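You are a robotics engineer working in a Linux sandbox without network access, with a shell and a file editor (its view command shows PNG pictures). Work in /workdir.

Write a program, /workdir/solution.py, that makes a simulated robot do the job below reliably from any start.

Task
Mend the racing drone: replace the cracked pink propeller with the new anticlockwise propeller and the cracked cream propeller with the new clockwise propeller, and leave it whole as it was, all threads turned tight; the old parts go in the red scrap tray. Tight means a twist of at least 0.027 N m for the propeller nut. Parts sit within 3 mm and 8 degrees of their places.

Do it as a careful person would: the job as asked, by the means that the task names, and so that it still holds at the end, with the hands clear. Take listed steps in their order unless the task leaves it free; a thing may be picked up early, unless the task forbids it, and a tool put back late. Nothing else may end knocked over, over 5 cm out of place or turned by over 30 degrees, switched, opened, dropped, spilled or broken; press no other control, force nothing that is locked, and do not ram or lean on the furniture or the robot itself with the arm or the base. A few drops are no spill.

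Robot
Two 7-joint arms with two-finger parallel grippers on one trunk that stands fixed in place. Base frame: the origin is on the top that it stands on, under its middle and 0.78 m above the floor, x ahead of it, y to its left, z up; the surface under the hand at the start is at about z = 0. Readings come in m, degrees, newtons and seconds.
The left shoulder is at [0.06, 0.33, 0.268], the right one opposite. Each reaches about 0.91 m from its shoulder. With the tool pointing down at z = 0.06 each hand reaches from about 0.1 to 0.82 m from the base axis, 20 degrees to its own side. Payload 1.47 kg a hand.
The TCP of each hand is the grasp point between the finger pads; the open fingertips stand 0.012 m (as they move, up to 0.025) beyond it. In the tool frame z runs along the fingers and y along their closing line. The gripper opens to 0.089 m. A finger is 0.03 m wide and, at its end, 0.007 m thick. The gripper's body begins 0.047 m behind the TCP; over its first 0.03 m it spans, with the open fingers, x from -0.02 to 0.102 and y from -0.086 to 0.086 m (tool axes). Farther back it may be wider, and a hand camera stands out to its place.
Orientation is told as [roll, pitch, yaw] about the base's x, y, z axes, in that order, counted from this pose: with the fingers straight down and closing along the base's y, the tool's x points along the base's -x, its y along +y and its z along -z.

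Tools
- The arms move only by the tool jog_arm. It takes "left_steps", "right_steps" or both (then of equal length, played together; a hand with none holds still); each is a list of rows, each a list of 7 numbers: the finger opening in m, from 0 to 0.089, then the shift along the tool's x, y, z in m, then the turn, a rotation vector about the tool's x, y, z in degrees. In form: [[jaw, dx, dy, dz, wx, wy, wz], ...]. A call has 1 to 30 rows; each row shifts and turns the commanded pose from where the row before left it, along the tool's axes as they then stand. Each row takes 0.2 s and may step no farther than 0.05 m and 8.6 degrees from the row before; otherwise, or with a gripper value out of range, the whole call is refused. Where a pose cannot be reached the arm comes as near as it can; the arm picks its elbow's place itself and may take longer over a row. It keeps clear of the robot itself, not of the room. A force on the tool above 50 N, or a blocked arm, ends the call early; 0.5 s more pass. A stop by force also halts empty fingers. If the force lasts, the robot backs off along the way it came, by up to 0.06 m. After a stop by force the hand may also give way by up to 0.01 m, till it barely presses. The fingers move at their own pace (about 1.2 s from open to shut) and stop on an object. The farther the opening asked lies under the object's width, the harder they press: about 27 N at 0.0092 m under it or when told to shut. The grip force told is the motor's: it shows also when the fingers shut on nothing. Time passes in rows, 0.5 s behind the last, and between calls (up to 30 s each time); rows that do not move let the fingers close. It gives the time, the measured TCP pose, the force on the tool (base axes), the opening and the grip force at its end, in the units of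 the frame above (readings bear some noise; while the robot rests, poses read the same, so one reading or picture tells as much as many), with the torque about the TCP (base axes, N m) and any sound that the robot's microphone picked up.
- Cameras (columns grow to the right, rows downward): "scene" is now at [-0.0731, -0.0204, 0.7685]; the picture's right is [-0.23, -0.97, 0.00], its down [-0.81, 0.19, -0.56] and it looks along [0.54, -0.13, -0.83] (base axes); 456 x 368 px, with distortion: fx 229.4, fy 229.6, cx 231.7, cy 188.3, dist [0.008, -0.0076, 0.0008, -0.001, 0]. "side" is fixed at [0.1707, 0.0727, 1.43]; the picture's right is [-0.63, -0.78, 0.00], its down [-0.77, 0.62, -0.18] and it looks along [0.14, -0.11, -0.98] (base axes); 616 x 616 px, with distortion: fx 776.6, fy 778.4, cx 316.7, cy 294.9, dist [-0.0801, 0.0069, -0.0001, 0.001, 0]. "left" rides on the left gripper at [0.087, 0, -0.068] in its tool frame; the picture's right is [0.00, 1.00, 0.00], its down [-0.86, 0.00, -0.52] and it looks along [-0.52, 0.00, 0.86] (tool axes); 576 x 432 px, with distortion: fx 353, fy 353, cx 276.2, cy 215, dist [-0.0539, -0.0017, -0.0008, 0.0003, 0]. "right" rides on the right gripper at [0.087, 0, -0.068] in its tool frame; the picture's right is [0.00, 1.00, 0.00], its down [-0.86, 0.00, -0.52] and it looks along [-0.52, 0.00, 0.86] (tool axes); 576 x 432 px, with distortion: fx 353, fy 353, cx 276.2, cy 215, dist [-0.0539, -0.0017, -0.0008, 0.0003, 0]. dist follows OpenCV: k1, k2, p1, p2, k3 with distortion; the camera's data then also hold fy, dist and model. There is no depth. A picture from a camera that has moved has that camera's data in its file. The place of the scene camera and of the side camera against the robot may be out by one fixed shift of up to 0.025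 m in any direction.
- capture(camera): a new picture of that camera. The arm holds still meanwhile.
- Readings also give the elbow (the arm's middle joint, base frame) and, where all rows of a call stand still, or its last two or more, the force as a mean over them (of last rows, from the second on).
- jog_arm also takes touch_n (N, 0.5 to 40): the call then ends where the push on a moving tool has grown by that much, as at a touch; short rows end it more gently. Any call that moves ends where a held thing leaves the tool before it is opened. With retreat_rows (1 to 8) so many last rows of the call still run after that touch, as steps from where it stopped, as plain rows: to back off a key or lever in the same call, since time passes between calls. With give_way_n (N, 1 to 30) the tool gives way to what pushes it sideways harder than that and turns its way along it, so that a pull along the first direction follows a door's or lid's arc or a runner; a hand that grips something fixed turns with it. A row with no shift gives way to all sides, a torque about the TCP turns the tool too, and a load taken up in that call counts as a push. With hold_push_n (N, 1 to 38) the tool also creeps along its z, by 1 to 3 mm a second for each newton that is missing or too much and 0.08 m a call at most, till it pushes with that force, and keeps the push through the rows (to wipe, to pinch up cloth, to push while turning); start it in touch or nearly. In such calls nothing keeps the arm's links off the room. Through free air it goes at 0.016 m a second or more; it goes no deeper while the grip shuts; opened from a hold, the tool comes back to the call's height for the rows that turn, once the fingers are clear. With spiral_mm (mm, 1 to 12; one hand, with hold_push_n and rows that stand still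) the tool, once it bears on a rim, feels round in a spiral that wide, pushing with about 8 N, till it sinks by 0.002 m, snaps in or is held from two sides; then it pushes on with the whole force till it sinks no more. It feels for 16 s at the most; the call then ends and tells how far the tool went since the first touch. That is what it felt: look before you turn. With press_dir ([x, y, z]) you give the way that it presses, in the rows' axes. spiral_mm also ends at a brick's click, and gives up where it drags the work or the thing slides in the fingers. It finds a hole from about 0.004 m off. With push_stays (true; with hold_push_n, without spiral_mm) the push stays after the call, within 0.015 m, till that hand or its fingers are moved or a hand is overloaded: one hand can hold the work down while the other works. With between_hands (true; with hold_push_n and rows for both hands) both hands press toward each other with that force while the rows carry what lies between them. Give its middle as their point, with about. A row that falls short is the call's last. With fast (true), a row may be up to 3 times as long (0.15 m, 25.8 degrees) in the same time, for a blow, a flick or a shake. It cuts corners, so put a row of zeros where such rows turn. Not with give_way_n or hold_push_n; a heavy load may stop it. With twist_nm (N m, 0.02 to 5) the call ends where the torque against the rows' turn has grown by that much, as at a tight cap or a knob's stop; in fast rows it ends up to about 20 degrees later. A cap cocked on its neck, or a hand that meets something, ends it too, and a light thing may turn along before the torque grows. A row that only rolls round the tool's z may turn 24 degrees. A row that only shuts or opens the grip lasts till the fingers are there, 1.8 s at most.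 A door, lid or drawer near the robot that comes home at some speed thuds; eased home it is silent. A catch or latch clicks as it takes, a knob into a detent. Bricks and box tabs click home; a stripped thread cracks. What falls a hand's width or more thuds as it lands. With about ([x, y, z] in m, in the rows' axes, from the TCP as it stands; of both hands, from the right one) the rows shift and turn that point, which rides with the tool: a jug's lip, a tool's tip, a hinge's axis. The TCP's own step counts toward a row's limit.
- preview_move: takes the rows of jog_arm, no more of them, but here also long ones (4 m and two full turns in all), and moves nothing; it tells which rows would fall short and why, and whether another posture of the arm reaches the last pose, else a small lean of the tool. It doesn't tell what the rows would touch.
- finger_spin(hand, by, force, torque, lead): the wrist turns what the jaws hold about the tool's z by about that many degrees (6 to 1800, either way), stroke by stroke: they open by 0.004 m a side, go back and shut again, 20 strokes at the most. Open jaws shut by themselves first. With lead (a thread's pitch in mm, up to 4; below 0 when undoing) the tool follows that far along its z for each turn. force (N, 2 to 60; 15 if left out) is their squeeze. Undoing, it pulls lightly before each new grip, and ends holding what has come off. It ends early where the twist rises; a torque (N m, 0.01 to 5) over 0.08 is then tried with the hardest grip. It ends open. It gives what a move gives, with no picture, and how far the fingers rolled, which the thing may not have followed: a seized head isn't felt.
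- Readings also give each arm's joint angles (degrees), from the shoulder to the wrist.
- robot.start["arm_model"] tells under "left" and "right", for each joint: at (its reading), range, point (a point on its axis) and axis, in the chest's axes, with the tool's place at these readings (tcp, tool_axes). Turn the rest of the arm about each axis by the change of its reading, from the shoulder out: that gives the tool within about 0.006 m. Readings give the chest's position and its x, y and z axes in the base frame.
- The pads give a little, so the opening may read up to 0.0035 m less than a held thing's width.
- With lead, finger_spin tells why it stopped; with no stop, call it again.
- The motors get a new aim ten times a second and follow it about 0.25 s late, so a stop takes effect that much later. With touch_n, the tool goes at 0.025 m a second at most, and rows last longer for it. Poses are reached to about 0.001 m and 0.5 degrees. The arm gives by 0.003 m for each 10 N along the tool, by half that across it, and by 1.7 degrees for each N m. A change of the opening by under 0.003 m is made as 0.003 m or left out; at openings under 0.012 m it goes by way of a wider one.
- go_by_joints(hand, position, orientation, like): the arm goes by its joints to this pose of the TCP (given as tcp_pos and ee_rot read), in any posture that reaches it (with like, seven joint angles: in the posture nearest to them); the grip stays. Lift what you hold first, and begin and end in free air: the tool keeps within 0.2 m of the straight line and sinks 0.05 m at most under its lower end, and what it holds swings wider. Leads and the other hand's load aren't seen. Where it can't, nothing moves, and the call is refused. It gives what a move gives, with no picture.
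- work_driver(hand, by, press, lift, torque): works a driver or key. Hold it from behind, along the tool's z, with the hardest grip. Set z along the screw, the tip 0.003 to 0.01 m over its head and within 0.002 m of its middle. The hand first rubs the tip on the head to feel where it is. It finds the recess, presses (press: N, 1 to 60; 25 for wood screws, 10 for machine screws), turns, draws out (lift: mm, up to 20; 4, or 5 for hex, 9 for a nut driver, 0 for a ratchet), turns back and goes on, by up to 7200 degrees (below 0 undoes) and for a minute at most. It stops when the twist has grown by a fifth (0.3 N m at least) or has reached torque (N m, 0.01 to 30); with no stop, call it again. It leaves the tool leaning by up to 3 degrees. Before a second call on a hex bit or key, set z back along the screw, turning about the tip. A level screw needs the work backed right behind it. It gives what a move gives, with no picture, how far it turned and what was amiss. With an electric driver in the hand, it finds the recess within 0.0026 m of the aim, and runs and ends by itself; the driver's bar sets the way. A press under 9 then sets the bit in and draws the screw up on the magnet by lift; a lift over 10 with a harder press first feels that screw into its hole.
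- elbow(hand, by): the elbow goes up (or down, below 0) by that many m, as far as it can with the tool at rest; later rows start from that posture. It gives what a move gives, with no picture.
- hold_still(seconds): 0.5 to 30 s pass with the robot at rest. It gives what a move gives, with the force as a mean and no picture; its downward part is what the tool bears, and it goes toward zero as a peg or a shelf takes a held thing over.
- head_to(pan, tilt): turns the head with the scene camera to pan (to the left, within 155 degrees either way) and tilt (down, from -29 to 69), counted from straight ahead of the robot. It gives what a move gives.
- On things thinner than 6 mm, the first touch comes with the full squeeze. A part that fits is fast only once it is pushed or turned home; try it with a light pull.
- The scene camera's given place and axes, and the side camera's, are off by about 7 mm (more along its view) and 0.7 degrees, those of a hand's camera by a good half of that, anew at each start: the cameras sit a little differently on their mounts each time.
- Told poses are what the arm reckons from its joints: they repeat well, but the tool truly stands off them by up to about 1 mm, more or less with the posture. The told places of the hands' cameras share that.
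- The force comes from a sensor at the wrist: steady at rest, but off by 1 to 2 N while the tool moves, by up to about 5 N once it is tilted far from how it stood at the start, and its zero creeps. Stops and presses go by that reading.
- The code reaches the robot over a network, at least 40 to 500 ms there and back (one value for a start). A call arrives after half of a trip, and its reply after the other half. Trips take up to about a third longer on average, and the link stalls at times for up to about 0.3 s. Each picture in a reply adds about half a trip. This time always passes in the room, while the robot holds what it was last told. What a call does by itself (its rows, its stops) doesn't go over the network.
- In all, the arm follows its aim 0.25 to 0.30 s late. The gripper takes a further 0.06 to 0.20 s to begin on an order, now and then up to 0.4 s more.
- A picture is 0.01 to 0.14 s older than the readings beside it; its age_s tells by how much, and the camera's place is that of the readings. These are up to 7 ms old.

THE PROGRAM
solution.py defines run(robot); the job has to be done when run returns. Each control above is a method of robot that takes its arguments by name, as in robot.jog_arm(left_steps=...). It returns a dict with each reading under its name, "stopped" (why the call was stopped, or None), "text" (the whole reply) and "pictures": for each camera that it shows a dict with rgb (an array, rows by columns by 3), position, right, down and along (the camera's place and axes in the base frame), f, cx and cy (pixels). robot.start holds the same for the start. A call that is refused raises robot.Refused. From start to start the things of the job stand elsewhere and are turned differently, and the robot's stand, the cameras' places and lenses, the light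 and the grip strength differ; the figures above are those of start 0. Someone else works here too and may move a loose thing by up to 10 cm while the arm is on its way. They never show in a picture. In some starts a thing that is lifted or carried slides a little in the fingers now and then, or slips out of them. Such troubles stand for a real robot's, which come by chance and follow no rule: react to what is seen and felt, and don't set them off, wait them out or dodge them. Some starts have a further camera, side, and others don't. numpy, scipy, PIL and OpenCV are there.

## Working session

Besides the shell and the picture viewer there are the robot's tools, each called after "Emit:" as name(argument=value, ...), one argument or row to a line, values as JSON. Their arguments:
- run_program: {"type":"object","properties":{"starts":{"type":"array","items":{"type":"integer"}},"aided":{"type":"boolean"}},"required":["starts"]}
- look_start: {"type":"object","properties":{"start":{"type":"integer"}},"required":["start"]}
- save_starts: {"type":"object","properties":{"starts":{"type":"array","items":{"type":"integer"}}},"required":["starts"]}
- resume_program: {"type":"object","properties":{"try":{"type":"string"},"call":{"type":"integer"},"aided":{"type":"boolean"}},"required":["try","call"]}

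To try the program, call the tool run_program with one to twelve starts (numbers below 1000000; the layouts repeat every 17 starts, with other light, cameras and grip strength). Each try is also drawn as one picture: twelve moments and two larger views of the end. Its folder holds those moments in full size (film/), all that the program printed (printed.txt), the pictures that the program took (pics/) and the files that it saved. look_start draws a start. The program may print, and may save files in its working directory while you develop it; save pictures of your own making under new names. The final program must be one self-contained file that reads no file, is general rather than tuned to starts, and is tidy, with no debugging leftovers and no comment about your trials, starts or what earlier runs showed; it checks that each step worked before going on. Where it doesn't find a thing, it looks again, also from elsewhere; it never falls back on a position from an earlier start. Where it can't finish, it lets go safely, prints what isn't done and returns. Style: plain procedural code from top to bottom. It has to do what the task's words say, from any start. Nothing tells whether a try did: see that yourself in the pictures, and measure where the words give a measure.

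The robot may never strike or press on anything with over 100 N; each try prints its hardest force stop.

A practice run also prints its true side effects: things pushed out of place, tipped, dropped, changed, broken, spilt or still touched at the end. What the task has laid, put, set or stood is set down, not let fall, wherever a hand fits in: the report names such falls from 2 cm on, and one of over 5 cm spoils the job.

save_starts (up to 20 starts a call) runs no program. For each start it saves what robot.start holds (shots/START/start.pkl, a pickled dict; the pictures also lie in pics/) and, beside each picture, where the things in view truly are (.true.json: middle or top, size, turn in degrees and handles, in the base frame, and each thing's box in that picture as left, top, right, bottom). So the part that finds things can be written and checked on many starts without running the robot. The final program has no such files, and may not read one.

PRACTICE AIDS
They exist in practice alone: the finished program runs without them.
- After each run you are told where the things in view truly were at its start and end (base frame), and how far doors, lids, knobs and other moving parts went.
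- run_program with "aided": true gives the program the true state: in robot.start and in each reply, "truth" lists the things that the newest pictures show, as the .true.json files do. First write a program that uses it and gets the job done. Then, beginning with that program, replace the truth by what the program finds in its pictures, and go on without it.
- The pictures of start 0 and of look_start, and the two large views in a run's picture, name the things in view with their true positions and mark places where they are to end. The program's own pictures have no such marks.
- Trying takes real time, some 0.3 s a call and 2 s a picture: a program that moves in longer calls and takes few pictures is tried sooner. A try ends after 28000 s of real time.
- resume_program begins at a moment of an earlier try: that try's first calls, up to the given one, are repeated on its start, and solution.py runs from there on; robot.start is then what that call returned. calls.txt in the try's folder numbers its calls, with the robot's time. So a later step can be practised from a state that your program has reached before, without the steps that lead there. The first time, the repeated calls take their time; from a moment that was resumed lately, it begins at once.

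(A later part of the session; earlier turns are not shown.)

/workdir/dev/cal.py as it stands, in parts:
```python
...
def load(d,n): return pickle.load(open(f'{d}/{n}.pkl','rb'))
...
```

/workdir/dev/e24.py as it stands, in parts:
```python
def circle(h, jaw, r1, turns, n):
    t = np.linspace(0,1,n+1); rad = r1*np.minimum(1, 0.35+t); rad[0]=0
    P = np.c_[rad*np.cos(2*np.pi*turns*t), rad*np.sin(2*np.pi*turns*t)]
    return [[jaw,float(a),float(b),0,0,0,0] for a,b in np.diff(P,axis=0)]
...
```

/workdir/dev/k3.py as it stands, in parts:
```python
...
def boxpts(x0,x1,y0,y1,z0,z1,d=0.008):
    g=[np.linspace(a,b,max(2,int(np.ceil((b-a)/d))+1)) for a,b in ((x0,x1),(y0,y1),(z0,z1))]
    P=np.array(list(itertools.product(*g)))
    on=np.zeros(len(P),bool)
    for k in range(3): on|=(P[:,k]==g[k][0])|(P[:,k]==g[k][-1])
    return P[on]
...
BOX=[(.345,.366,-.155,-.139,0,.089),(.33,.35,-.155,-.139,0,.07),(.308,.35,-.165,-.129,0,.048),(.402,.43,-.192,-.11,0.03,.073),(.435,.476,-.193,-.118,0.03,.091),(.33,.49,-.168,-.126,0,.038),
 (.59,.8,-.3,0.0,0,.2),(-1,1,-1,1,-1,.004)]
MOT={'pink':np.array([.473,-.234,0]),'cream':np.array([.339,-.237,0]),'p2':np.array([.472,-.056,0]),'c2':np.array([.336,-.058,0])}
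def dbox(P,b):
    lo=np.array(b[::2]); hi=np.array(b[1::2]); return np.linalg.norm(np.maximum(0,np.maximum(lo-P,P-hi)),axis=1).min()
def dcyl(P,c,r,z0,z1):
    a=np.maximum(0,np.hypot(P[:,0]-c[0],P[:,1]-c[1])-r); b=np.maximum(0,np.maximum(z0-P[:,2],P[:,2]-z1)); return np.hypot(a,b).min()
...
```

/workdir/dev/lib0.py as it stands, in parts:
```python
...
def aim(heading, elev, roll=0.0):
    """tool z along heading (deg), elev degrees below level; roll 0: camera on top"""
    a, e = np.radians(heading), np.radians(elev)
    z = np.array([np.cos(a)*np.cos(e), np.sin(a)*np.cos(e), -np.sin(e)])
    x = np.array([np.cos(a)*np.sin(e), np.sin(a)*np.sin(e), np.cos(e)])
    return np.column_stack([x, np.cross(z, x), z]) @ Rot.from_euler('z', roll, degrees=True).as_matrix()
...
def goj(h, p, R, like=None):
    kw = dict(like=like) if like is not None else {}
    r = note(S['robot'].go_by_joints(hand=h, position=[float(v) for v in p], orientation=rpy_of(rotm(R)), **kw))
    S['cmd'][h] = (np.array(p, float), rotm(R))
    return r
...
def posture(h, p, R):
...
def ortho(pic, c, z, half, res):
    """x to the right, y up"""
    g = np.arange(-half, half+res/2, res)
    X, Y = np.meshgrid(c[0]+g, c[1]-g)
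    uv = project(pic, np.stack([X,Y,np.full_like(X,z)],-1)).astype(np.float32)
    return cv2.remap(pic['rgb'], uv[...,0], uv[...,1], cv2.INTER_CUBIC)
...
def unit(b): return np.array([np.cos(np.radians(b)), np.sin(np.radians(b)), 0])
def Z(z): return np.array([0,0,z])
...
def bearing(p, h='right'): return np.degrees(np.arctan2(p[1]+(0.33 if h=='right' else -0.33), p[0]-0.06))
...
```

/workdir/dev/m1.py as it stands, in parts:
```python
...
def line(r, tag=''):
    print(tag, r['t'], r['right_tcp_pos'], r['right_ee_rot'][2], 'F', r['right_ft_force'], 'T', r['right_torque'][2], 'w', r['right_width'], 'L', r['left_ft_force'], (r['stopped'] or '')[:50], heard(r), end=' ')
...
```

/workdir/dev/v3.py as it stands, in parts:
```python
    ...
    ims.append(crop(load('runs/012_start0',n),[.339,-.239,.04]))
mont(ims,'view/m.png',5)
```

```bash
cd /workdir; cat dev/e10.py; echo ---; cat dev/e11.py; echo ---; cat dev/e12.py; echo ---; cat dev/e13.py; python3 - <<'E'
import json,glob
for s in range(17):
    T={}
    for f in glob.glob(f'shots/{s}/pics/*.true.json'):
        for t in json.load(open(f))['things']:
            if 'centre' in t and ('nut' in t['name'] or 'wise prop' in t['name']): T[(t['name'],tuple(t['centre']))]=t
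    print(s, sorted(set((t['yaw'],t['foot_top_z'][0]) for k,t in T.items() if 'nut' in k[0])), [(k[0][:4],k[1][:2],t['yaw']) for k,t in sorted(T.items()) if 'wise' in k[0] and k[1][2]<0.03])
E
```

```text
def run(robot):
    init(robot); init_model(robot.start)
    h='left'
    H = np.array([0.5092,0.2703,0]); b=148.0
    u = unit(b); yaw=b-90
    go(h, H+[0,0,0.12], [0,0,yaw]); show(h,'',True)
    C = H+0.025*u
    move(h, C+Z(0.06), [0,0,yaw]); still(); tr(h,'anticl',H,'p0')
    move(h, C+Z(0.033), [0,0,yaw], step=0.002, touch_n=1.5); show(h); tr(h,'anticl',H,'p1')
    for w in (0.085,0.081,0.077,0.073,0.069):
        grip(h, w); show(h,'grip'); tr(h,'anticl',H)
    move(h, C+Z(0.06), [0,0,yaw], step=0.002); show(h,'lift'); tr(h,'anticl',H,'p2')
    still(10); show(h,'wait'); tr(h,'anticl',H)
    P = np.array([0.42,0.10,0])
    move(h, P+Z(0.06), [0,0,yaw], step=0.02); show(h,'carry'); tr(h,'anticl',P,'p3')
    still(20); show(h,'wait'); tr(h,'anticl',P)
    move(h, P+Z(0.01), [0,0,yaw], step=0.002, touch_n=2); show(h,'down'); tr(h,'anticl',P)
    grip(h, 0.089); move(h, P+Z(0.06), [0,0,yaw]); tr(h,'anticl',P,'p4')
---
def run(robot):
    init(robot); init_model(robot.start)
    h='right'; S['jaw'][h]=0.004; S['jaw']['left']=0
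    M = np.array([0.339,-0.237,0])
    show(h); tr(h,'nut',M)
    move(h, M+Z(0.082), [0,0,220], step=0.002, touch_n=1.5); show(h,'lift'); tr(h,'nut',M,'n0')
    pl, Rl = pose('left')
    move('left', pl - 0.05*Rl[:,2]+[0,0,0.02], Rl)
    move('left', pl - 0.05*Rl[:,2]+[0,0.15,0.12], Rl)
    N = np.array([0.41,-0.335,0])
    move(h, N+Z(0.082), [0,0,160], step=0.02)
    move(h, N+Z(0.04), [0,0,160], step=0.02)
    move(h, N+Z(0.02), [0,0,160], step=0.001, touch_n=1.5); show(h,'down'); tr(h,'nut',N,'n1')
    grip(h,0.018); move(h, N+Z(0.09), [0,0,160]); tr(h,'nut',N,'n2')
    grip(h,0.089)
    b = -20+37.3-120   # blade pointing away from the frame
    u = unit(b); yaw=b-90+360
    C = M+0.027*u
    move(h, C+Z(0.09), [0,0,yaw]); show(h,'',True); tr(h,'cream',M,'o0')
    move(h, C+Z(0.06), [0,0,yaw]);
    move(h, C+Z(0.045), [0,0,yaw], step=0.002, touch_n=1.5); show(h); tr(h,'cream',M,'o1')
    grip(h,0.072); show(h,'grip'); tr(h,'cream',M)
    for z in (0.047,0.049,0.052,0.056,0.060,0.07):
        move(h, C+Z(z), [0,0,yaw], step=0.002); show(h,'lift'); tr(h,'cream',M)
    tr(h,'cream',M,'o2')
    T = np.array([0.295,-0.505,0])+0.027*u
    move(h, T+Z(0.07), [0,0,yaw], step=0.02)
    move(h, T+Z(0.01), [0,0,yaw], step=0.002, touch_n=1.5); show(h,'down'); tr(h,'cream',T,'o3')
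    grip(h,0.089); move(h, T+Z(0.12), [0,0,yaw]); tr(h,'cream',T,'o4')
    move(h, M+Z(0.12), [0,0,yaw]); tr(h,'motor',M,'o5')
    move(h, M+Z(0.08), [0,0,yaw]); tr(h,'motor',M,'o6')
    move(h, M+Z(0.15), [0,0,yaw])
    go('left', [0.3,0.35,0.25], [0,0,90]); show('left','',True)
    H = np.array([0.5575,0.1351,0]); u=unit(240); yaw=150
    C = H+0.027*u
    move(h, C+Z(0.13), [0,0,yaw]); show(h,'',True)
    move(h, C+Z(0.06), [0,0,yaw]); show(h,'',True)
    move(h, C+Z(0.034), [0,0,yaw], step=0.002, touch_n=1.5); show(h); tr(h,'clockwise p',H)
    grip(h,0.072); show(h,'grip'); tr(h,'clockwise p',H)
    move(h, C+Z(0.06), [0,0,yaw], step=0.004); move(h, C+Z(0.13), [0,0,yaw]); tr(h,'clockwise p',H,'q0')
    b=-20+37.3-120; u = unit(b); yaw=b-90+360
    C = M+0.027*u
    move(h, C+Z(0.13), [0,0,yaw]); move(h, C+Z(0.068), [0,0,yaw]); still(); show(h); tr(h,'clockwise p',M,'q1')
---
def run(robot):
    init(robot); init_model(robot.start)
    h='right'; S['jaw'][h]=0.072; S['jaw']['left']=0
    M = np.array([0.339,-0.239,0])
    p,R = pose(h); C=np.array([p[0]-0.0005,p[1]-0.0005,0])
    for i in range(4):
        r=move(h, C+Z(0.040), R, step=0.001, touch_n=[1.5,2,3,4][i]); show(h,'down'); tr(h,'clockwise p',M,'i%d'%i)
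        if r['right_tcp_pos'][2]<0.047 and r['right_ft_force'][2]>4: break
    grip(h,0.089); show(h,'open'); tr(h,'clockwise p',M)
    move(h, C+Z(0.09), R); tr(h,'clockwise p',M,'i5')
    N = np.array([0.41,-0.3355,0])
    grip(h,0.018)
    move(h, N+Z(0.09), [0,0,160]); move(h, N+Z(0.04), [0,0,160]);  move(h, N+Z(0.0305), [0,0,160], step=0.002, touch_n=1.5)
    grip(h,0.004); show(h,'grip'); tr(h,'nut',N)
    move(h, N+Z(0.085), [0,0,160], step=0.01); move(h, M+Z(0.085), [0,0,220], step=0.02); still(); show(h); tr(h,'nut',M,'i6')
---
def run(robot):
    init(robot); init_model(robot.start)
    h='right'; S['jaw'][h]=0.072; S['jaw']['left']=0
    M = np.array([0.3385,-0.2385,0])
    p,R = pose(h); C=np.array([p[0],p[1],0])
    for i in range(6):
        p,_ = S['cmd'][h]
        r=move(h, p-Z(0.001), R); show(h,'down'); extra(r); tr(h,'clockwise p',M)
        if r['right_ft_force'][2]>9: break
    grip(h,0.089); show(h,'open'); tr(h,'clockwise p',M)
    move(h, C+Z(0.09), R); tr(h,'clockwise p',M,'i5')
    grip(h,0.008)
    move(h, M+Z(0.09), R); move(h, M+Z(0.07), R)
    move(h, M+Z(0.055), R, step=0.001, touch_n=2); show(h,'touch'); tr(h,'clockwise p',M)
    for i in range(6):
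        p,_ = S['cmd'][h]
        r=move(h, p-Z(0.001), R); show(h,'down'); extra(r); tr(h,'clockwise p',M)
        if r['right_ft_force'][2]>9: break
    move(h, M+Z(0.09), R); tr(h,'clockwise p',M,'i5')
0 [(-90.0, 0.037)] [('anti', (0.52, 0.27), -70.0), ('cloc', (0.561, 0.146), -70.0)]
1 [(-90.0, 0.037)] [('anti', (0.552, 0.17), -73.0), ('cloc', (0.588, 0.044), -73.0)]
2 [(-90.0, 0.037)] [('anti', (0.51, 0.273), -68.0), ('cloc', (0.556, 0.151), -68.0)]
3 [(-90.0, 0.037)] [('anti', (0.504, 0.221), -103.0), ('cloc', (0.471, 0.095), -103.0)]
4 [(-90.0, 0.037)] [('anti', (0.429, 0.264), -87.0), ('cloc', (0.433, 0.133), -87.0)]
5 [(-90.0, 0.037)] [('anti', (0.514, 0.279), -64.0), ('cloc', (0.569, 0.16), -64.0)]
6 [(-90.0, 0.037)] [('anti', (0.5, 0.169), -90.0), ('cloc', (0.498, 0.038), -90.0)]
7 [(-90.0, 0.037)] [('anti', (0.527, 0.221), -100.0), ('cloc', (0.502, 0.093), -100.0)]
8 [(-90.0, 0.037)] [('anti', (0.485, 0.321), -102.0), ('cloc', (0.455, 0.194), -102.0)]
9 [(-90.0, 0.037)] [('anti', (0.553, 0.236), -87.0), ('cloc', (0.557, 0.105), -87.0)]
10 [(-90.0, 0.037)] [('anti', (0.508, 0.272), -59.0), ('cloc', (0.574, 0.158), -59.0)]
11 [(-90.0, 0.037)] [('anti', (0.506, 0.226), -85.0), ('cloc', (0.514, 0.095), -85.0)]
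12 [(-90.0, 0.037)] [('anti', (0.554, 0.169), -102.0), ('cloc', (0.523, 0.042), -102.0)]
13 [(-90.0, 0.037)] [('anti', (0.486, 0.276), -81.0), ('cloc', (0.505, 0.147), -81.0)]
14 [(-90.0, 0.037)] [('anti', (0.479, 0.174), -63.0), ('cloc', (0.537, 0.056), -63.0)]
15 [(-90.0, 0.037)] [('anti', (0.548, 0.231), -90.0), ('cloc', (0.545, 0.1), -90.0)]
16 [(-90.0, 0.037), (-67.0, 0.002), (-43.0, 0.002)] [('anti', (0.451, 0.123), -70.0), ('cloc', (0.491, -0.001), -70.0)]
```

```bash
cd /workdir; cat > dev/k7.py <<'E'
import sys; sys.path.insert(0,'dev')
from k3 import *
import k3
np.set_printoptions(suppress=True,linewidth=200)
def both(P): return np.vstack([P,P*[1,-1,1]])
OPEN=np.vstack([both(boxpts(-.015,.015,.0445,.052,0,.012,.005)),both(boxpts(-.015,.015,.0445,.058,-.025,0)),both(boxpts(-.015,.015,.04,.072,-.045,-.025)),both(boxpts(-.012,.012,.03,.085,-.07,-.045)),
  boxpts(-.024,.024,-.05,.05,-.07,-.04),boxpts(-.034,.034,-.05,.05,-.15,-.07,.012),boxpts(.07,.107,-.015,.015,-.1,-.06),boxpts(-.055,-.03,-.02,.02,-.118,-.075)])
B=k3.BOX[:6]
for name in ('pink','cream'):
  for t in (0,20):
    for side in (1,-1):
      out=[]
      for hd in range(0,360,15):
        R=aim(hd,90-t); b=hd+90*side; M=MOT[name]
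        zc=0.035 if t==0 else 0.043
        p=M+0.027*unit(b)+Z(zc)-0.010*R[:,2]*(1 if t==0 else 0.5)
        P=OPEN@R.T+p
        d=min(dbox(P,x) for x in B)
        e=min(dcyl(P,MOT[k],.065,.03,.04) for k in MOT if k!=name)
        out.append('%d:%d/%d'%(hd,min(99,d*1000),min(99,e*1000)))
      print(name,t,side,' '.join(out))
import json,glob
for s in range(17):
    T={}
    for f in glob.glob(f'shots/{s}/pics/*.true.json'):
        for t in json.load(open(f))['things']:
            if 'centre' in t and 'wise prop' in t['name'] and t['centre'][2]<0.03: T[t['name']]=t
    row=[]
    for n,t in sorted(T.items()):
        pink=n.startswith('anti'); off=np.array([0.010,-0.004]) if pink else np.array([0.007,0.009])
        a=np.radians(t['yaw']+90); c,sn=np.cos(a),np.sin(a); H=np.r_[np.array(t['centre'][:2])-np.array([[c,-sn],[sn,c]])@off,0]
        b0=t['yaw']+(98 if pink else 70); br=bearing(H)
        for side in (1,-1):
            hd=min((b0+120*k-90*side for k in range(-3,4)), key=lambda h:abs(h-br))
            for tilt in range(0,45,3):
                R=aim(hd,90-tilt); p=H+0.027*unit(hd+90*side)+Z(0.07)
                q,e=posture('right',p,R)
                if e<0.001 and q[3]>30: break
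            row.append('%s s%+d d%+4d t%2d'%(n[:2],side,hd-br,tilt))
        row.append('r%.3f |'%np.hypot(H[0]-.06,H[1]+.33))
    print(s,*row)
E
python3 dev/k7.py
```

```text
pink 0 1 0:0/28 15:0/27 30:0/36 45:0/17 60:0/0 75:5/0 90:14/0 105:14/0 120:10/0 135:7/14 150:2/34 165:0/53 180:0/55 195:0/50 210:0/43 225:0/37 240:5/35 255:11/35 270:16/38 285:14/35 300:10/35 315:2/37 330:0/36 345:0/27
pink 0 -1 0:0/55 15:0/50 30:0/43 45:0/37 60:5/35 75:11/35 90:16/38 105:14/35 120:10/35 135:2/37 150:0/36 165:0/27 180:0/28 195:0/27 210:0/36 225:0/17 240:0/0 255:5/0 270:17/0 285:14/0 300:10/0 315:7/14 330:2/34 345:0/53
pink 20 1 0:0/28 15:0/30 30:0/35 45:0/16 60:0/0 75:5/0 90:25/0 105:22/0 120:17/0 135:12/13 150:8/33 165:4/52 180:0/54 195:0/48 210:0/43 225:0/40 240:0/38 255:0/38 270:0/38 285:0/33 300:0/31 315:0/33 330:0/33 345:0/27
pink 20 -1 0:0/48 15:0/46 30:0/39 45:6/33 60:14/31 75:18/32 90:24/37 105:29/38 120:26/38 135:19/39 150:5/39 165:0/31 180:0/28 195:0/27 210:0/32 225:0/16 240:0/1 255:0/0 270:0/0 285:0/0 300:0/0 315:0/12 330:0/32 345:0/45
cream 0 1 0:0/29 15:0/28 30:0/36 45:14/37 60:16/35 75:16/35 90:24/38 105:27/35 120:25/35 135:25/37 150:25/42 165:23/49 180:24/54 195:24/56 210:33/37 225:36/17 240:42/0 255:37/0 270:24/0 285:3/0 300:0/0 315:0/14 330:0/34 345:0/29
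cream 0 -1 0:24/54 15:24/56 30:14/37 45:14/17 60:15/0 75:17/0 90:16/0 105:3/0 120:0/0 135:0/14 150:0/34 165:0/29 180:0/29 195:0/28 210:0/36 225:14/37 240:33/35 255:40/35 270:34/38 285:27/35 300:25/35 315:25/37 330:25/42 345:23/49
cream 20 1 0:0/29 15:0/31 30:0/39 45:12/40 60:31/38 75:49/38 90:45/38 105:36/33 120:31/31 135:25/33 150:18/38 165:24/45 180:24/48 195:18/46 210:18/35 225:21/16 240:17/0 255:12/0 270:8/0 285:0/0 300:0/0 315:0/13 330:0/33 345:0/28
cream 20 -1 0:27/53 15:38/55 30:38/36 45:39/16 60:42/1 75:47/0 90:28/0 105:8/0 120:0/0 135:0/12 150:0/32 165:0/32 180:0/30 195:0/27 210:0/32 225:10/33 240:10/31 255:10/32 270:16/37 285:19/38 300:27/38 315:19/39 330:17/42 345:22/47
0 an s+1 d  +4 t 9 an s-1 d -55 t 3 r0.750 | cl s+1 d -13 t 0 cl s-1 d +46 t 0 r0.681 |
1 an s+1 d  +8 t 0 an s-1 d -51 t 0 r0.695 | cl s+1 d  -7 t 0 cl s-1 d +52 t 0 r0.638 |
2 an s+1 d  +6 t 6 an s-1 d -53 t 3 r0.746 | cl s+1 d -11 t 0 cl s-1 d +48 t 0 r0.681 |
3 an s+1 d -27 t 0 an s-1 d +32 t 3 r0.707 | cl s+1 d -49 t 0 cl s-1 d +10 t 0 r0.580 |
4 an s+1 d -18 t 0 an s-1 d +41 t 0 r0.697 | cl s+1 d -38 t 0 cl s-1 d +21 t 0 r0.583 |
5 an s+1 d +10 t 9 an s-1 d -49 t 6 r0.753 | cl s+1 d  -7 t 0 cl s-1 d +52 t 0 r0.697 |
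6 an s+1 d -11 t 0 an s-1 d +48 t 0 r0.662 | cl s+1 d -29 t 0 cl s-1 d +30 t 0 r0.561 |
7 an s+1 d -22 t 3 an s-1 d +37 t 6 r0.721 | cl s+1 d -43 t 0 cl s-1 d +16 t 0 r0.600 |
8 an s+1 d -31 t21 an s-1 d +28 t21 r0.778 | cl s+1 d -55 t 0 cl s-1 d  +4 t 0 r0.645 |
9 an s+1 d  -8 t 9 an s-1 d +51 t21 r0.747 | cl s+1 d -27 t 0 cl s-1 d +32 t 0 r0.649 |
10 an s+1 d +15 t 6 an s-1 d -44 t 3 r0.743 | cl s+1 d  -1 t 0 cl s-1 d +58 t 3 r0.700 |
11 an s+1 d  -9 t 0 an s-1 d +50 t 6 r0.709 | cl s+1 d -27 t 0 cl s-1 d +32 t 0 r0.611 |
12 an s+1 d -20 t 0 an s-1 d +39 t 0 r0.700 | cl s+1 d -40 t 0 cl s-1 d +19 t 0 r0.583 |
13 an s+1 d  -8 t 6 an s-1 d +51 t15 r0.737 | cl s+1 d -27 t 0 cl s-1 d +32 t 0 r0.641 |
14 an s+1 d +14 t 0 an s-1 d -45 t 0 r0.648 | cl s+1 d  -1 t 0 cl s-1 d +58 t 0 r0.605 |
15 an s+1 d -11 t 6 an s-1 d +48 t15 r0.740 | cl s+1 d -31 t 0 cl s-1 d +28 t 0 r0.637 |
16 an s+1 d  +7 t 0 an s-1 d -52 t 0 r0.592 | cl s+1 d  -6 t 0 cl s-1 d +53 t 0 r0.533 |
```

```bash
cd /workdir; cat > dev/v9.py <<'E'
import sys; sys.path.insert(0,'dev')
from lib0 import *
ims=[]
for n,z in (('survey',0.06),('ptop',0.06)):
    pic=pickle.load(open(f'runs/024_start0/{n}.pkl','rb'))
    c=np.array([0.43,-0.19]); half=0.13; res=0.0004
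    im=ortho(pic,c,z,half,res)[:,:,::-1].copy(); im=(255*(im/255.)**0.55).astype(np.uint8)
    for x in np.arange(0.3,0.561,0.02):
        u=int((x-c[0]+half)/res); cv2.putText(im,'%.2f'%x,(u-14,12),0,0.35,(0,255,255),1); cv2.line(im,(u,14),(u,22),(0,255,255))
    for y in np.arange(-0.32,-0.059,0.02):
        v=int((c[1]+half-y)/res); cv2.putText(im,'%.2f'%y,(0,v+4),0,0.35,(0,255,255),1); cv2.line(im,(34,v),(42,v),(0,255,255))
    cv2.circle(im,(int((.473-c[0]+half)/res),int((c[1]+half+.234)/res)),int(.065/res),(0,255,0),1)
    ims.append(im); print(pic['position'])
cv2.imwrite('view/m.png',np.hstack(ims))
E
python3 dev/v9.py
```

```text
[ 0.4203 -0.1584  0.338 ]
[ 0.4737 -0.2326  0.2135]
```

View /workdir/view/m.png

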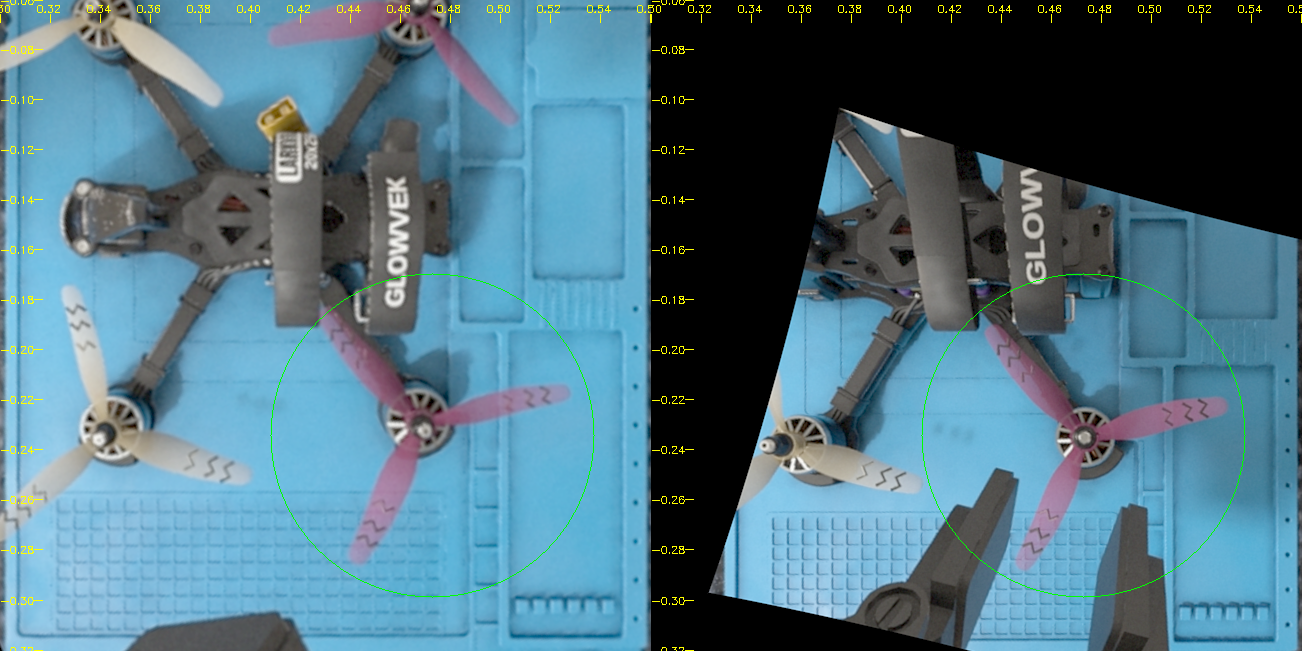

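```bash
cd /workdir; df -h . | tail -1; du -sh runs; python3 - <<'E'
import sys; sys.path.insert(0,'dev')
from k3 import *
np.set_printoptions(suppress=True,linewidth=200)
# reach model: wrist point distance vs j4
for t in (0,10,20,30,40):
  for dl in (-60,0,60):
    for z in (0.035,0.09):
      lo,hi=0.6,0.95
      for i in range(9):
        r=(lo+hi)/2; p=np.array([0.06,-0.33,0])+r*unit(55)+Z(z); R=aim(55+dl,90-t)
        q,e=posture('right',p,R)
        if e<0.001 and q[3]>30: lo=r; qq=q
        else: hi=r
      p=np.array([0.06,-0.33,0])+lo*unit(55)+Z(z)
      print(t,dl,z,round(lo,3),qq.round(0),[round(float(np.linalg.norm(p-L*R[:,2]-[0.06,-0.33,0.268])),3) for L in (0.24,0.27,0.30)])
E
```

```text
/dev/vda        252G  1.9G   80G   3% /
386M	runs
0 -60 0.035 0.723 [55. 74.  0. 31. -0. 75. 60.] [0.723, 0.724, 0.726]
0 -60 0.09 0.72 [55. 69.  0. 31. -0. 80. 60.] [0.722, 0.725, 0.73]
0 0 0.035 0.723 [55. 74.  0. 31. -0. 75.  0.] [0.723, 0.724, 0.726]
0 0 0.09 0.72 [55. 69.  0. 31. -0. 80.  0.] [0.722, 0.725, 0.73]
0 60 0.035 0.723 [ 55.  74.   0.  31.  -0.  75. -60.] [0.723, 0.724, 0.726]
0 60 0.09 0.72 [ 55.  69.   0.  31.  -0.  80. -60.] [0.722, 0.725, 0.73]
10 -60 0.035 0.744 [59. 75. -4. 31. -5. 69. 64.] [0.724, 0.722, 0.722]
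10 -60 0.09 0.741 [59. 70. -4. 31. -5. 74. 64.] [0.723, 0.724, 0.726]
10 0 0.035 0.765 [55. 75.  0. 32. -0. 63.  0.] [0.723, 0.719, 0.715]
10 0 0.09 0.763 [55. 71.  0. 32. -0. 68.  0.] [0.723, 0.721, 0.72]
10 60 0.035 0.744 [ 51.  75.   4.  31.   5.  69. -64.] [0.724, 0.722, 0.722]
10 60 0.09 0.741 [ 51.  70.   4.  31.   5.  74. -64.] [0.723, 0.724, 0.726]
20 -60 0.035 0.761 [ 63.  76.  -9.  31. -11.  65.  70.] [0.723, 0.719, 0.717]
20 -60 0.09 0.759 [ 63.  71.  -9.  31. -11.  69.  69.] [0.723, 0.722, 0.721]
20 0 0.035 0.802 [55. 78.  0. 32. -0. 51.  0.] [0.72, 0.71, 0.701]
20 0 0.09 0.802 [55. 73.  0. 32. -0. 56.  0.] [0.722, 0.714, 0.707]
20 60 0.035 0.761 [ 48.  76.   9.  32.  11.  64. -70.] [0.723, 0.719, 0.717]
20 60 0.09 0.759 [ 47.  71.   9.  32.  11.  69. -69.] [0.723, 0.722, 0.721]
30 -60 0.035 0.775 [ 66.  79. -14.  30. -16.  61.  76.] [0.723, 0.717, 0.712]
30 -60 0.09 0.775 [ 66.  74. -14.  31. -16.  65.  74.] [0.723, 0.719, 0.717]
30 0 0.035 0.834 [55. 80. -0. 32. -0. 38.  0.] [0.714, 0.699, 0.684]
30 0 0.09 0.837 [55. 76. -0. 31. -0. 43.  0.] [0.717, 0.704, 0.691]
30 60 0.035 0.775 [ 44.  79.  14.  30.  16.  61. -76.] [0.723, 0.717, 0.712]
30 60 0.09 0.775 [ 44.  73.  14.  31.  16.  65. -74.] [0.723, 0.719, 0.717]
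40 -60 0.035 0.785 [ 69.  81. -20.  31. -22.  58.  83.] [0.722, 0.714, 0.708]
40 -60 0.09 0.787 [ 69.  76. -19.  31. -22.  62.  80.] [0.723, 0.717, 0.713]
40 0 0.035 0.858 [55. 84. -0. 30. -0. 26.  0.] [0.705, 0.685, 0.665]
40 0 0.09 0.863 [55. 79. -0. 31. -0. 30.  0.] [0.709, 0.69, 0.672]
40 60 0.035 0.785 [ 41.  81.  20.  30.  22.  58. -83.] [0.722, 0.715, 0.709]
40 60 0.09 0.787 [ 41.  76.  19.  31.  22.  62. -80.] [0.723, 0.717, 0.713]
```

```bash
mkdir -p /workdir/dev/p; cd /workdir; cat > dev/p/motion.py <<'E'
import cv2
import numpy as np
from scipy.spatial.transform import Rotation

SHOULDER = {'left': np.array([0.06, 0.33, 0.268]), 'right': np.array([0.06, -0.33, 0.268])}
LENS = np.array([0.087, 0.0, -0.068])       # hand camera, in the tool's axes
UPRIGHT = np.diag([-1.0, 1.0, -1.0])        # the tool's axes at orientation [0, 0, 0]
OPEN = 0.089

now = {}


class Trouble(Exception):
    """A step has failed, and trying again did not help."""


def unit(angle):
    return np.array([np.cos(np.radians(angle)), np.sin(np.radians(angle)), 0.0])


def up(height):
    return np.array([0.0, 0.0, height])


def at(point, height):
    return np.array([point[0], point[1], height])


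def direction(vector):
    return float(np.degrees(np.arctan2(vector[1], vector[0])))


def wrap(angle, period=360.0):
    return (angle + period / 2) % period - period / 2


def gap(a, b):
    return float(np.hypot(a[0] - b[0], a[1] - b[1]))


def bearing(point, hand='right'):
    return direction(point - SHOULDER[hand])


def facing(heading, tilt=0.0, roll=0.0):
    """Tool axes: the camera lies toward heading, and the fingers lean that way by tilt."""
    turn = Rotation.from_euler('ZYZ', [heading + 180, tilt, -roll], degrees=True)
    return turn.as_matrix() @ UPRIGHT


def order(control, **arguments):
    now['reply'] = getattr(now['robot'], control)(**arguments)
    return now['reply']


def reading(name, hand='right'):
    return np.array(now['reply'][hand + '_' + name])


def pose(hand='right'):
    axes = Rotation.from_euler('xyz', reading('ee_rot', hand), degrees=True).as_matrix() @ UPRIGHT
    return reading('tcp_pos', hand), axes


def heading_now():
    axes = pose()[1]
    return direction(axes[:, 1]) + 90


def jog(rows, hand='right', **options):
    """Plays the rows; tells whether something stopped them."""
    for first in range(0, len(rows), 30):
        part = np.array(rows[first:first + 30], float).tolist()
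        now[hand + ' jaw'] = part[-1][0]
        if order('jog_arm', **{hand + '_steps': part}, **options)['stopped']:
            return True
    return False


def row(jaw, shift=(0, 0, 0), turn=(0, 0, 0)):
    return [jaw, *shift, *turn]


def grip(jaw, hand='right'):
    jog([row(jaw)], hand)
    return float(reading('width', hand))


def glide(point, axes=None, hand='right', step=0.04, jaw=None, **options):
    """Moves the TCP along a straight line; tells whether something stopped it."""
    here, start = pose(hand)
    turn = Rotation.from_matrix(start.T @ (start if axes is None else axes)).as_rotvec(degrees=True)
    count = int(np.ceil(max(np.linalg.norm(point - here) / step, np.linalg.norm(turn) / 8, 1)))
    jaw = now[hand + ' jaw'] if jaw is None else jaw
    rows = []
    for k in range(count):
        frame = start @ Rotation.from_rotvec(turn * k / count, degrees=True).as_matrix()
        rows.append(row(jaw, frame.T @ (point - here) / count, turn / count))
    return jog(rows, hand, **options)


def settle(point, axes):
    """Takes out the last half millimetre that a move leaves."""
    for _ in range(4):
        here, frame = pose()
        turn = Rotation.from_matrix(frame.T @ axes).as_rotvec(degrees=True)
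        if gap(point, here) < 0.0003 and abs(point[2] - here[2]) < 0.0006 and np.abs(turn).max() < 0.5:
            return
        jog([row(now['right jaw'], 0.7 * frame.T @ (point - here), 0.6 * turn), row(now['right jaw'])])


def swing(point, axes, hand='right', like=None):
    """Goes by the joints, by default into the posture with the elbow straight up."""
    if like is None:
        side = 1 if hand == 'right' else -1
        wrist = bearing(point - 0.24 * axes[:, 2], hand)
        like = [side * wrist, 15, 0, 110, 0, 70, -side * wrap(direction(axes[:, 1]) + 90 - wrist)]
    turn = Rotation.from_matrix(axes @ UPRIGHT).as_euler('xyz', degrees=True)
    reply = order('go_by_joints', hand=hand, position=[float(v) for v in point],
                  orientation=turn.tolist(), like=[float(v) for v in like])
    if reply['stopped']:
        raise Trouble('the %s arm met something on its way' % hand)


def push_felt():
    """The upward force on the right tool, at rest."""
    order('hold_still', seconds=0.5)
    return float(reading('ft_force')[2])
E
cat > dev/p/dbg.py <<'E'
import pickle
def log(tag, joints=False):
    r = now['reply']
    notes = ' '.join(l for l in r['text'].split('\n') if 'heard' in l or 'leant' in l or 'short' in l)
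    print(tag, 't%.0f' % r['t'], r['right_tcp_pos'], 'h%.0f' % heading_now(), 'F', r['right_ft_force'], 'T', r['right_torque'][2], 'w', r['right_width'], 'L', r['left_ft_force'], r['right_joint angles'] if joints else '', (r['stopped'] or '')[:70], notes)
def shoot(tag, camera='right'):
    r = now['robot'].capture(camera=camera)
    pic = dict(r['pictures'][camera]); pic['truth'] = r.get('truth'); pic['tag'] = tag
    pic['reading'] = {k: v for k, v in now['reply'].items() if k not in ('pictures', 'truth', 'arm_model')}
    now['shots'] = now.get('shots', 0) + 1
    pickle.dump(pic, open('%03d_%s.pkl' % (now['shots'], tag), 'wb'))
    return pic
def things(pic, word, near=None, rad=0.03):
    return [t for t in pic['truth'] if word in t['name'] and 'centre' in t and (near is None or gap(t['centre'], near) < rad)]
def true_prop(t):
    pink = t['name'].startswith(('cracked pink', 'anticlockwise'))
    off = np.array([0.010, -0.004]) if pink else np.array([0.007, 0.009])
    a = np.radians(t['yaw'] + 90); c, s = np.cos(a), np.sin(a)
    hub = np.array(t['centre'][:2]) - np.array([[c, -s], [s, c]]) @ off
    return np.r_[hub, t['centre'][2]], (t['yaw'] + (98 if pink else 70)) % 120
def brief(pic, near):
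    print('     ', [(t['name'][:12], t['centre'], t.get('yaw', t.get('now')), t.get('foot_top_z'), t.get('tilt')) for t in things(pic, '', near) if 'prop' in t['name'] or 'motor' in t['name']])
E
python3 - <<'E'
import sys; sys.path.insert(0,'/workdir/dev'); sys.path.insert(0,'/workdir/dev/p')
import numpy as np, lib0, motion
for a in ((30,20,0),(-115,57,-72),(200,0,0),(-55,55,-73)):
    R=motion.facing(*a); print(np.abs(R-lib0.aim(a[0],90-a[1],a[2])).max(), motion.direction(R[:,1])+90)
E
```

```text
2.220446049250313e-16 30.000000000000007
1.6653345369377348e-16 -55.819374895362586
2.7755575615628914e-16 200.0
2.220446049250313e-16 6.941260892289904
```

```bash
cd /workdir; cat > dev/p/stub.py <<'E'
NAMES = {'pink': ('cracked pink propeller', 'anticlockwise propeller'), 'cream': ('cracked cream propeller', 'clockwise propeller')}
MOTOR = {'pink': 'rear left motor', 'cream': 'front left motor'}
def overhead(point, height):
    axes = facing(bearing(point), 31)
    swing(at(point, height) - axes @ LENS, axes)
def survey():
    pic = shoot('scene', 'scene')
    mat = [t for t in pic['truth'] if 'cracked' in t['name']] or [t for t in now['robot'].start['truth'] if 'cracked' in t['name']]
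    c = np.mean([t['centre'] for t in mat], 0) + [0.005, 0.075, 0]
    overhead(c, 0.34)
    pic = shoot('survey')
    for kind in ('pink', 'cream'):
        now[kind] = at(true_prop(things(pic, NAMES[kind][0])[0])[0], 0.0)
    now['aft'] = direction(now['pink'] - now['cream'])
    now['shaft'] = 0.0468
def calibrate():
    M = at(now['cream'], now['shaft']); b = bearing(M)
    for k, (h, q) in enumerate(((135, (0.02, 0, 0.17)), (135, (0, 0, .05)), (45, (0, 0, .05)), (-45, (0, 0, .05)), (-135, (0, 0, .05)), (-90, (.05, .06, .08)), (-90, (.05, -.06, .08)), (-90, (.07, 0, .15)))):
        axes = facing(b + h)
        swing(M - axes @ q, axes)
        if k == 0: grip(0.03)
        shoot('cal%d' % k)
def find_shaft(kind, tag):
    pic = shoot(tag + '_' + kind)
    t = things(pic, MOTOR[kind])
    if t:
        if gap(t[0]['centre'], now[kind]) > 0.003: print('MOVED', kind, t[0]['centre'], now[kind])
        now[kind] = at(t[0]['centre'], 0.0)
    else: print('motor not in view')
    p = [t for t in things(pic, 'propeller', now[kind]) if 'nut' not in t['name']]
    brief(pic, now[kind])
    return true_prop(p[0])[1] if p else None
def find_new(kind):
    overhead(now['cream'] + [0.14, 0.43, 0], 0.36)
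    pic = shoot('stand_' + kind)
    t = [t for t in things(pic, '') if t['name'] == NAMES[kind][1] and t['centre'][2] < 0.03]
    return true_prop(t[0])
def see_prop(kind, which, guess, tag):
    pic = shoot(tag + '_' + kind)
    t = [t for t in things(pic, '', guess, 0.14) if t['name'] == NAMES[kind][which]]
    brief(pic, guess)
    if not t: return None
    hub, blade = true_prop(min(t, key=lambda t: gap(t['centre'], guess)))
    if gap(hub, guess) > 0.005: print('MOVED', tag, hub, guess)
    return hub, blade
def see_nut(guess, tag):
    pic = shoot(tag); brief(pic, guess)
    t = [t for t in things(pic, 'propeller nut', guess, 0.14) if t['centre'][2] < 0.02]
    return at(t[0]['centre'], 0) if t else None
def see_tray(camera, tag):
    pic = shoot(tag, camera)
    t = things(pic, 'red scrap tray') or [t for t in now['robot'].start['truth'] if t['name'] == 'red scrap tray' and 'centre' in t]
    print('      tray', t[0]['centre'], t[0]['yaw'])
    return at(t[0]['centre'], 0), t[0]['yaw']
E
cat > dev/p/task.py <<'E'


# ---------------------------------------------------------------- the job

NUT_SHUT, NUT_OPEN, PROP_SHUT = 0.004, 0.016, 0.072
OFFSET = 0.027
# Per propeller, in degrees from the drone's nose-to-tail line.
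LAYOUT = {
    'pink': dict(post=42, hand=(-115, 57, -72), like=[31, 50, 0, 80, 66, 66, -52], wait=(0.0, 0.16, 0.10), blade=36),
    'cream': dict(post=147, hand=(-55, 55, -73), like=[78, 45, 2, 125, 30, -45, 65], wait=(-0.04, 0.08, 0.11), blade=245),
}


def level(above):
    return now['shaft'] + above


def along_drone(shift):
    return shift[0] * unit(now['aft']) + shift[1] * unit(now['aft'] + 90) + up(shift[2])


def stow_left():
    swing(np.array([0.2, 0.55, 0.25]), facing(-30), 'left')


def post_pose(kind):
    plan = LAYOUT[kind]
    axes = facing(now['aft'] + plan['hand'][0], *plan['hand'][1:])
    tip = at(now[kind] + 0.056 * unit(now['aft'] + plan['post']), level(-0.018))
    return tip - 0.025 * axes[:, 2], axes


def block(kind):
    point, axes = post_pose(kind)
    swing(point + along_drone(LAYOUT[kind]['wait']), axes, 'left', LAYOUT[kind]['like'])
    glide(point - 0.02 * axes[:, 2] + up(0.04), axes, 'left', jaw=0.0)
    stopped = glide(point, axes, 'left', step=0.005, touch_n=4)
    print('block', stopped, reading('tcp_pos', 'left') - point, reading('joint angles', 'left'), reading('elbow', 'left'))


def unblock(kind):
    point, axes = pose('left')
    glide(point - 0.02 * axes[:, 2] + up(0.04), axes, 'left', step=0.02)
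    glide(point + along_drone(LAYOUT[kind]['wait']), axes, 'left')
    stow_left()


def regrip(point, heading):
    here, axes = pose()
    turn = wrap(heading_now() - heading)
    count = int(abs(turn) // 24.001) + 1
    turn = np.clip(turn / count, -24, 24)
    return ([row(NUT_OPEN), row(NUT_OPEN, 0.8 * axes.T @ (point - here))]
            + [row(NUT_OPEN, turn=(0, 0, turn))] * count + [row(NUT_OPEN), row(NUT_SHUT)])


def twist(angle, pace=24, pitch=0.0008):
    count = int(np.ceil(abs(angle) / pace))
    return [row(NUT_SHUT, (0, 0, pitch * angle / 360 / count), (0, 0, angle / count))] * count


def turn_rotor(kind, blade):
    """Turns the motor by its nut or shaft, so that the finger post finds room between two blades."""
    error = wrap(now['aft'] + LAYOUT[kind]['post'] + 60 - blade, 120)
    middle = bearing(now[kind]) - 95
    axes = facing(middle - error / 2)
    glide(at(now[kind], level(0.04)), axes, jaw=0.024)
    glide(at(now[kind], level(0.02)), axes, step=0.005); settle(at(now[kind], level(0.02)), axes)
    grip(0.001); log('rotor %.0f' % error)
    jog([[0.001] + r[1:] for r in twist(-error, 8, 0)])
    grip(0.024)
    glide(at(now[kind], level(0.043)), facing(middle))


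def undo_nut(kind):
    middle = bearing(now[kind]) - 95
    swing(at(now[kind], level(0.08)), facing(middle))
    glide(at(now[kind], level(0.043)), jaw=0.03)
    blade = find_shaft(kind, 'before')
    turn_rotor(kind, blade)
    find_shaft(kind, 'turned')
    block(kind)
    glide(at(now[kind], level(0.02)), step=0.005)
    for k in range(30):
        height = level(0.0197 + min(0.0002 * k, 0.003))
        jog(regrip(at(now[kind], height), middle - 60) + twist(-120))
        if k % 4 == 0 or k > 16: log('undo %d' % k)
        if k >= 18:
            rest = push_felt()
            glide(pose()[0] + up(0.0025), step=0.001)
            pull = rest - push_felt()
            print('   pull', pull)
            if pull < 1.0:
                break
            glide(at(now[kind], height), step=0.001)
    now[kind] = at(pose()[0], 0.0)
    glide(at(now[kind], level(0.038)), step=0.004); log('lifted')
    brief(shoot('nutheld_' + kind), now[kind])
    spot = (now['pink'] + now['cream']) / 2 + along_drone((0.004, -0.10, 0))
    axes = facing(bearing(spot) - 65)
    glide(at(spot, level(0.035)), axes, step=0.02)
    glide(at(spot, level(-0.008)), axes, step=0.02)
    glide(at(spot, level(-0.022)), axes, step=0.001, touch_n=1.5); log('parked')
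    now['nut'] = at(pose()[0], 0.0)
    grip(0.024)
    glide(at(spot, level(0.02)), axes)
    see_nut(now['nut'], 'nutdown_' + kind)
    unblock(kind)


def prop_grip(hub, blade, tilt=0.0):
    axes = facing(blade + 90, tilt)
    return hub + OFFSET * unit(blade) - 0.010 * axes[:, 2], axes


def scrap_old(kind):
    wanted = now['aft'] + LAYOUT[kind]['blade']
    tray, tray_turn = see_tray('scene', 'trayscene_' + kind)
    point, axes = prop_grip(at(now[kind], level(-0.012)), wanted)
    glide(at(now['nut'], level(0.06)))
    swing(at(now['nut'], level(0.06)), axes)
    glide(at(point, level(0.045)), axes, jaw=OPEN); log('over old', True)
    blade = find_shaft(kind, 'old')
    blade = wanted + wrap(blade - wanted, 120)
    point, axes = prop_grip(at(now[kind], level(-0.012)), blade)
    glide(point + up(0.025), axes); settle(point + up(0.025), axes)
    glide(point, axes, step=0.002, touch_n=2); log('at old')
    grip(PROP_SHUT); log('gripped')
    turn = wrap(wanted - blade)
    count = int(abs(turn) // 4) + 1
    jog([row(PROP_SHUT, turn=(0, 0, -turn / count))] * count, about=[float(v) for v in axes.T @ (at(now[kind], point[2]) - point)]); log('turned %.0f' % turn)
    glide(at(pose()[0], level(0.023)), step=0.002); log('pulled')
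    see_prop(kind, 0, now[kind], 'oldheld')
    glide(pose()[0] + along_drone((-0.03, -0.07, 0)), step=0.02)
    heading = tray_turn + 90 + wrap((90 if kind == 'pink' else -90) - tray_turn - 90, 90)
    glide(at(tray, level(0.023)), facing(heading), step=0.025); log('over tray', True)
    tray, tray_turn = see_tray('right', 'tray_' + kind)
    glide(at(tray, level(-0.012)), facing(heading), step=0.01)
    glide(at(tray, level(-0.029)), facing(heading), step=0.001, touch_n=1.5); log('in tray')
    grip(OPEN)
    glide(at(tray, level(0.08)))
    brief(shoot('scrapped_' + kind), tray)


def reaching(hub, blade):
    blade = bearing(hub) - 90 + wrap(blade - bearing(hub) + 90, 120)
    for tilt in range(0, 41, 2):
        point, axes = prop_grip(hub, blade, tilt)
        if np.linalg.norm(point + up(0.03) - 0.24 * axes[:, 2] - SHOULDER['right']) < 0.722:
            return point, axes, blade, tilt
    raise Trouble('out of reach')


def fit_new(kind):
    hub, blade = find_new(kind)
    point, axes, blade, tilt = reaching(hub, blade)
    swing(point + up(0.10) - 0.03 * unit(bearing(hub)), axes)
    glide(point + up(0.045), axes); log('over new, tilt %d' % tilt, True)
    hub, blade = see_prop(kind, 1, hub, 'new')
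    point, axes, blade, tilt = reaching(hub, blade)
    glide(point + up(0.025), axes); settle(point + up(0.025), axes)
    glide(point, axes, step=0.002, touch_n=2); log('at new')
    grip(PROP_SHUT); log('gripped')
    drop = pose()[0][2] - hub[2]
    glide(pose()[0] + up(0.025), step=0.003); log('off peg')
    see_prop(kind, 1, hub, 'newheld')
    wanted = now['aft'] + LAYOUT[kind]['blade']
    point, axes = prop_grip(at(now[kind], level(0.010)), wanted, tilt)
    side = (now['pink'] + now['cream']) / 2 + along_drone((-0.01, -0.08, 0))
    glide(at(pose()[0] - 0.08 * unit(bearing(hub)), level(0.08)), step=0.025)
    glide(at(side, level(0.08)), axes, step=0.025); log('carried', True)
    glide(at(side, point[2]), axes, step=0.02)
    glide(point + along_drone((0, -0.025, 0)), axes, step=0.02); log('beside', True)
    find_shaft(kind, 'bare')
    glide(point, axes, step=0.01)
    for attempt in range(3):
        hub, blade = see_prop(kind, 1, now[kind], 'newover')
        point = at(pose()[0] + now[kind] - hub, point[2])
        settle(point, axes)
        rest = push_felt()
        glide(point - up(0.016), axes, step=0.001, touch_n=1.5); log('down')
        if pose()[0][2] - drop > level(0.002):
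            jog(circle(PROP_SHUT, 0.002), hold_push_n=2, press_dir=[float(v) for v in axes.T @ up(-1)]); log('circled')
        if pose()[0][2] - drop < level(0.0015):
            break
        glide(point, axes, step=0.003)
    glide(at(pose()[0], level(-0.006) + drop), axes, step=0.001, touch_n=3); log('on shaft')
    brief(shoot('onshaft_' + kind), now[kind])
    grip(OPEN)
    glide(pose()[0] + up(0.03), step=0.01)
    brief(shoot('released_' + kind), now[kind])
    glide(at(now['nut'], level(0.045)))
    middle = bearing(now[kind]) - 95
    swing(at(now['nut'], level(0.06)), facing(middle))
    glide(at(now[kind], level(0.043)), jaw=0.03)
    find_shaft(kind, 'unpressed')
    glide(at(now[kind], level(0.035)), jaw=0.009); grip(0.009); settle(at(now[kind], level(0.035)), facing(middle))
    glide(at(now[kind], level(0.008)), step=0.001, touch_n=10); log('pressed')
    glide(at(now[kind], level(0.043)), step=0.01); grip(0.03)
    blade = find_shaft(kind, 'pressed')
    turn_rotor(kind, blade)
    find_shaft(kind, 'turned2')


def circle(jaw, radius):
    t = np.linspace(0, 1, 31)
    reach = radius * np.minimum(1, 0.35 + t) * (t > 0)
    axes = pose()[1]
    path = np.array([r * unit(720 * s) for r, s in zip(reach, t)])
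    return [row(jaw, axes.T @ d) for d in np.diff(path, axis=0)]


def tighten_nut(kind):
    middle = bearing(now[kind]) - 95
    spot = now['nut']
    axes = facing(bearing(spot) - 65)
    glide(at(spot, level(0.035)), axes)
    glide(at(spot, level(0.0)), axes, jaw=0.024)
    spot = see_nut(spot, 'nut_' + kind)
    settle(at(spot, level(-0.005)), axes)
    glide(at(spot, level(-0.0163)), axes, step=0.002, touch_n=1.5); settle(at(spot, level(-0.0163)), axes)
    grip(NUT_SHUT); log('nut picked')
    glide(at(spot, level(0.035)), axes, step=0.015)
    axes = facing(middle + 60)
    glide(at(now[kind], level(0.038)), axes, step=0.02); log('nut over')
    find_shaft(kind, 'nutover')
    block(kind)
    for attempt in range(3):
        glide(at(now[kind], level(0.032)), axes, step=0.004); settle(at(now[kind], level(0.032)), axes)
        glide(at(now[kind], level(0.019)), axes, step=0.001, touch_n=1.5); log('nut down')
        if pose()[0][2] > level(0.0262):
            jog(circle(NUT_SHUT, 0.0018), hold_push_n=2); log('circled')
        if pose()[0][2] < level(0.0262):
            break
    else:
        raise Trouble('nut does not go on')
    now[kind] = at(pose()[0], 0.0)
    jog(twist(120)); log('first')
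    for k in range(32):
        rows = regrip(at(now[kind], level(max(0.0197, 0.023 - 0.0003 * k))), middle + 60)
        if k < 15:
            jog(rows + twist(120))
            if k % 4 == 0: log('tighten %d' % k)
            continue
        jog(rows)
        stopped = jog(twist(120, 4), twist_nm=0.04); log('tighten %d' % k)
        if stopped:
            order('hold_still', seconds=0.5); log('held')
            if reading('torque')[2] > 0.035:
                break
    grip(0.024)
    glide(at(now[kind], level(0.043)), step=0.01)
    find_shaft(kind, 'tight')
    unblock(kind)


def run(robot):
    now.update({'robot': robot, 'reply': robot.start, 'left jaw': OPEN, 'right jaw': OPEN})
    stow_left()
    survey()
    calibrate()
    for kind in ('pink', 'cream'):
        undo_nut(kind)
        scrap_old(kind)
        fit_new(kind)
        tighten_nut(kind)
    glide(at(now['nut'], level(0.12)))
E
cat dev/p/motion.py dev/p/dbg.py dev/p/stub.py dev/p/task.py > solution.py; python3 -c "import solution"
```

```text
(no output)
```

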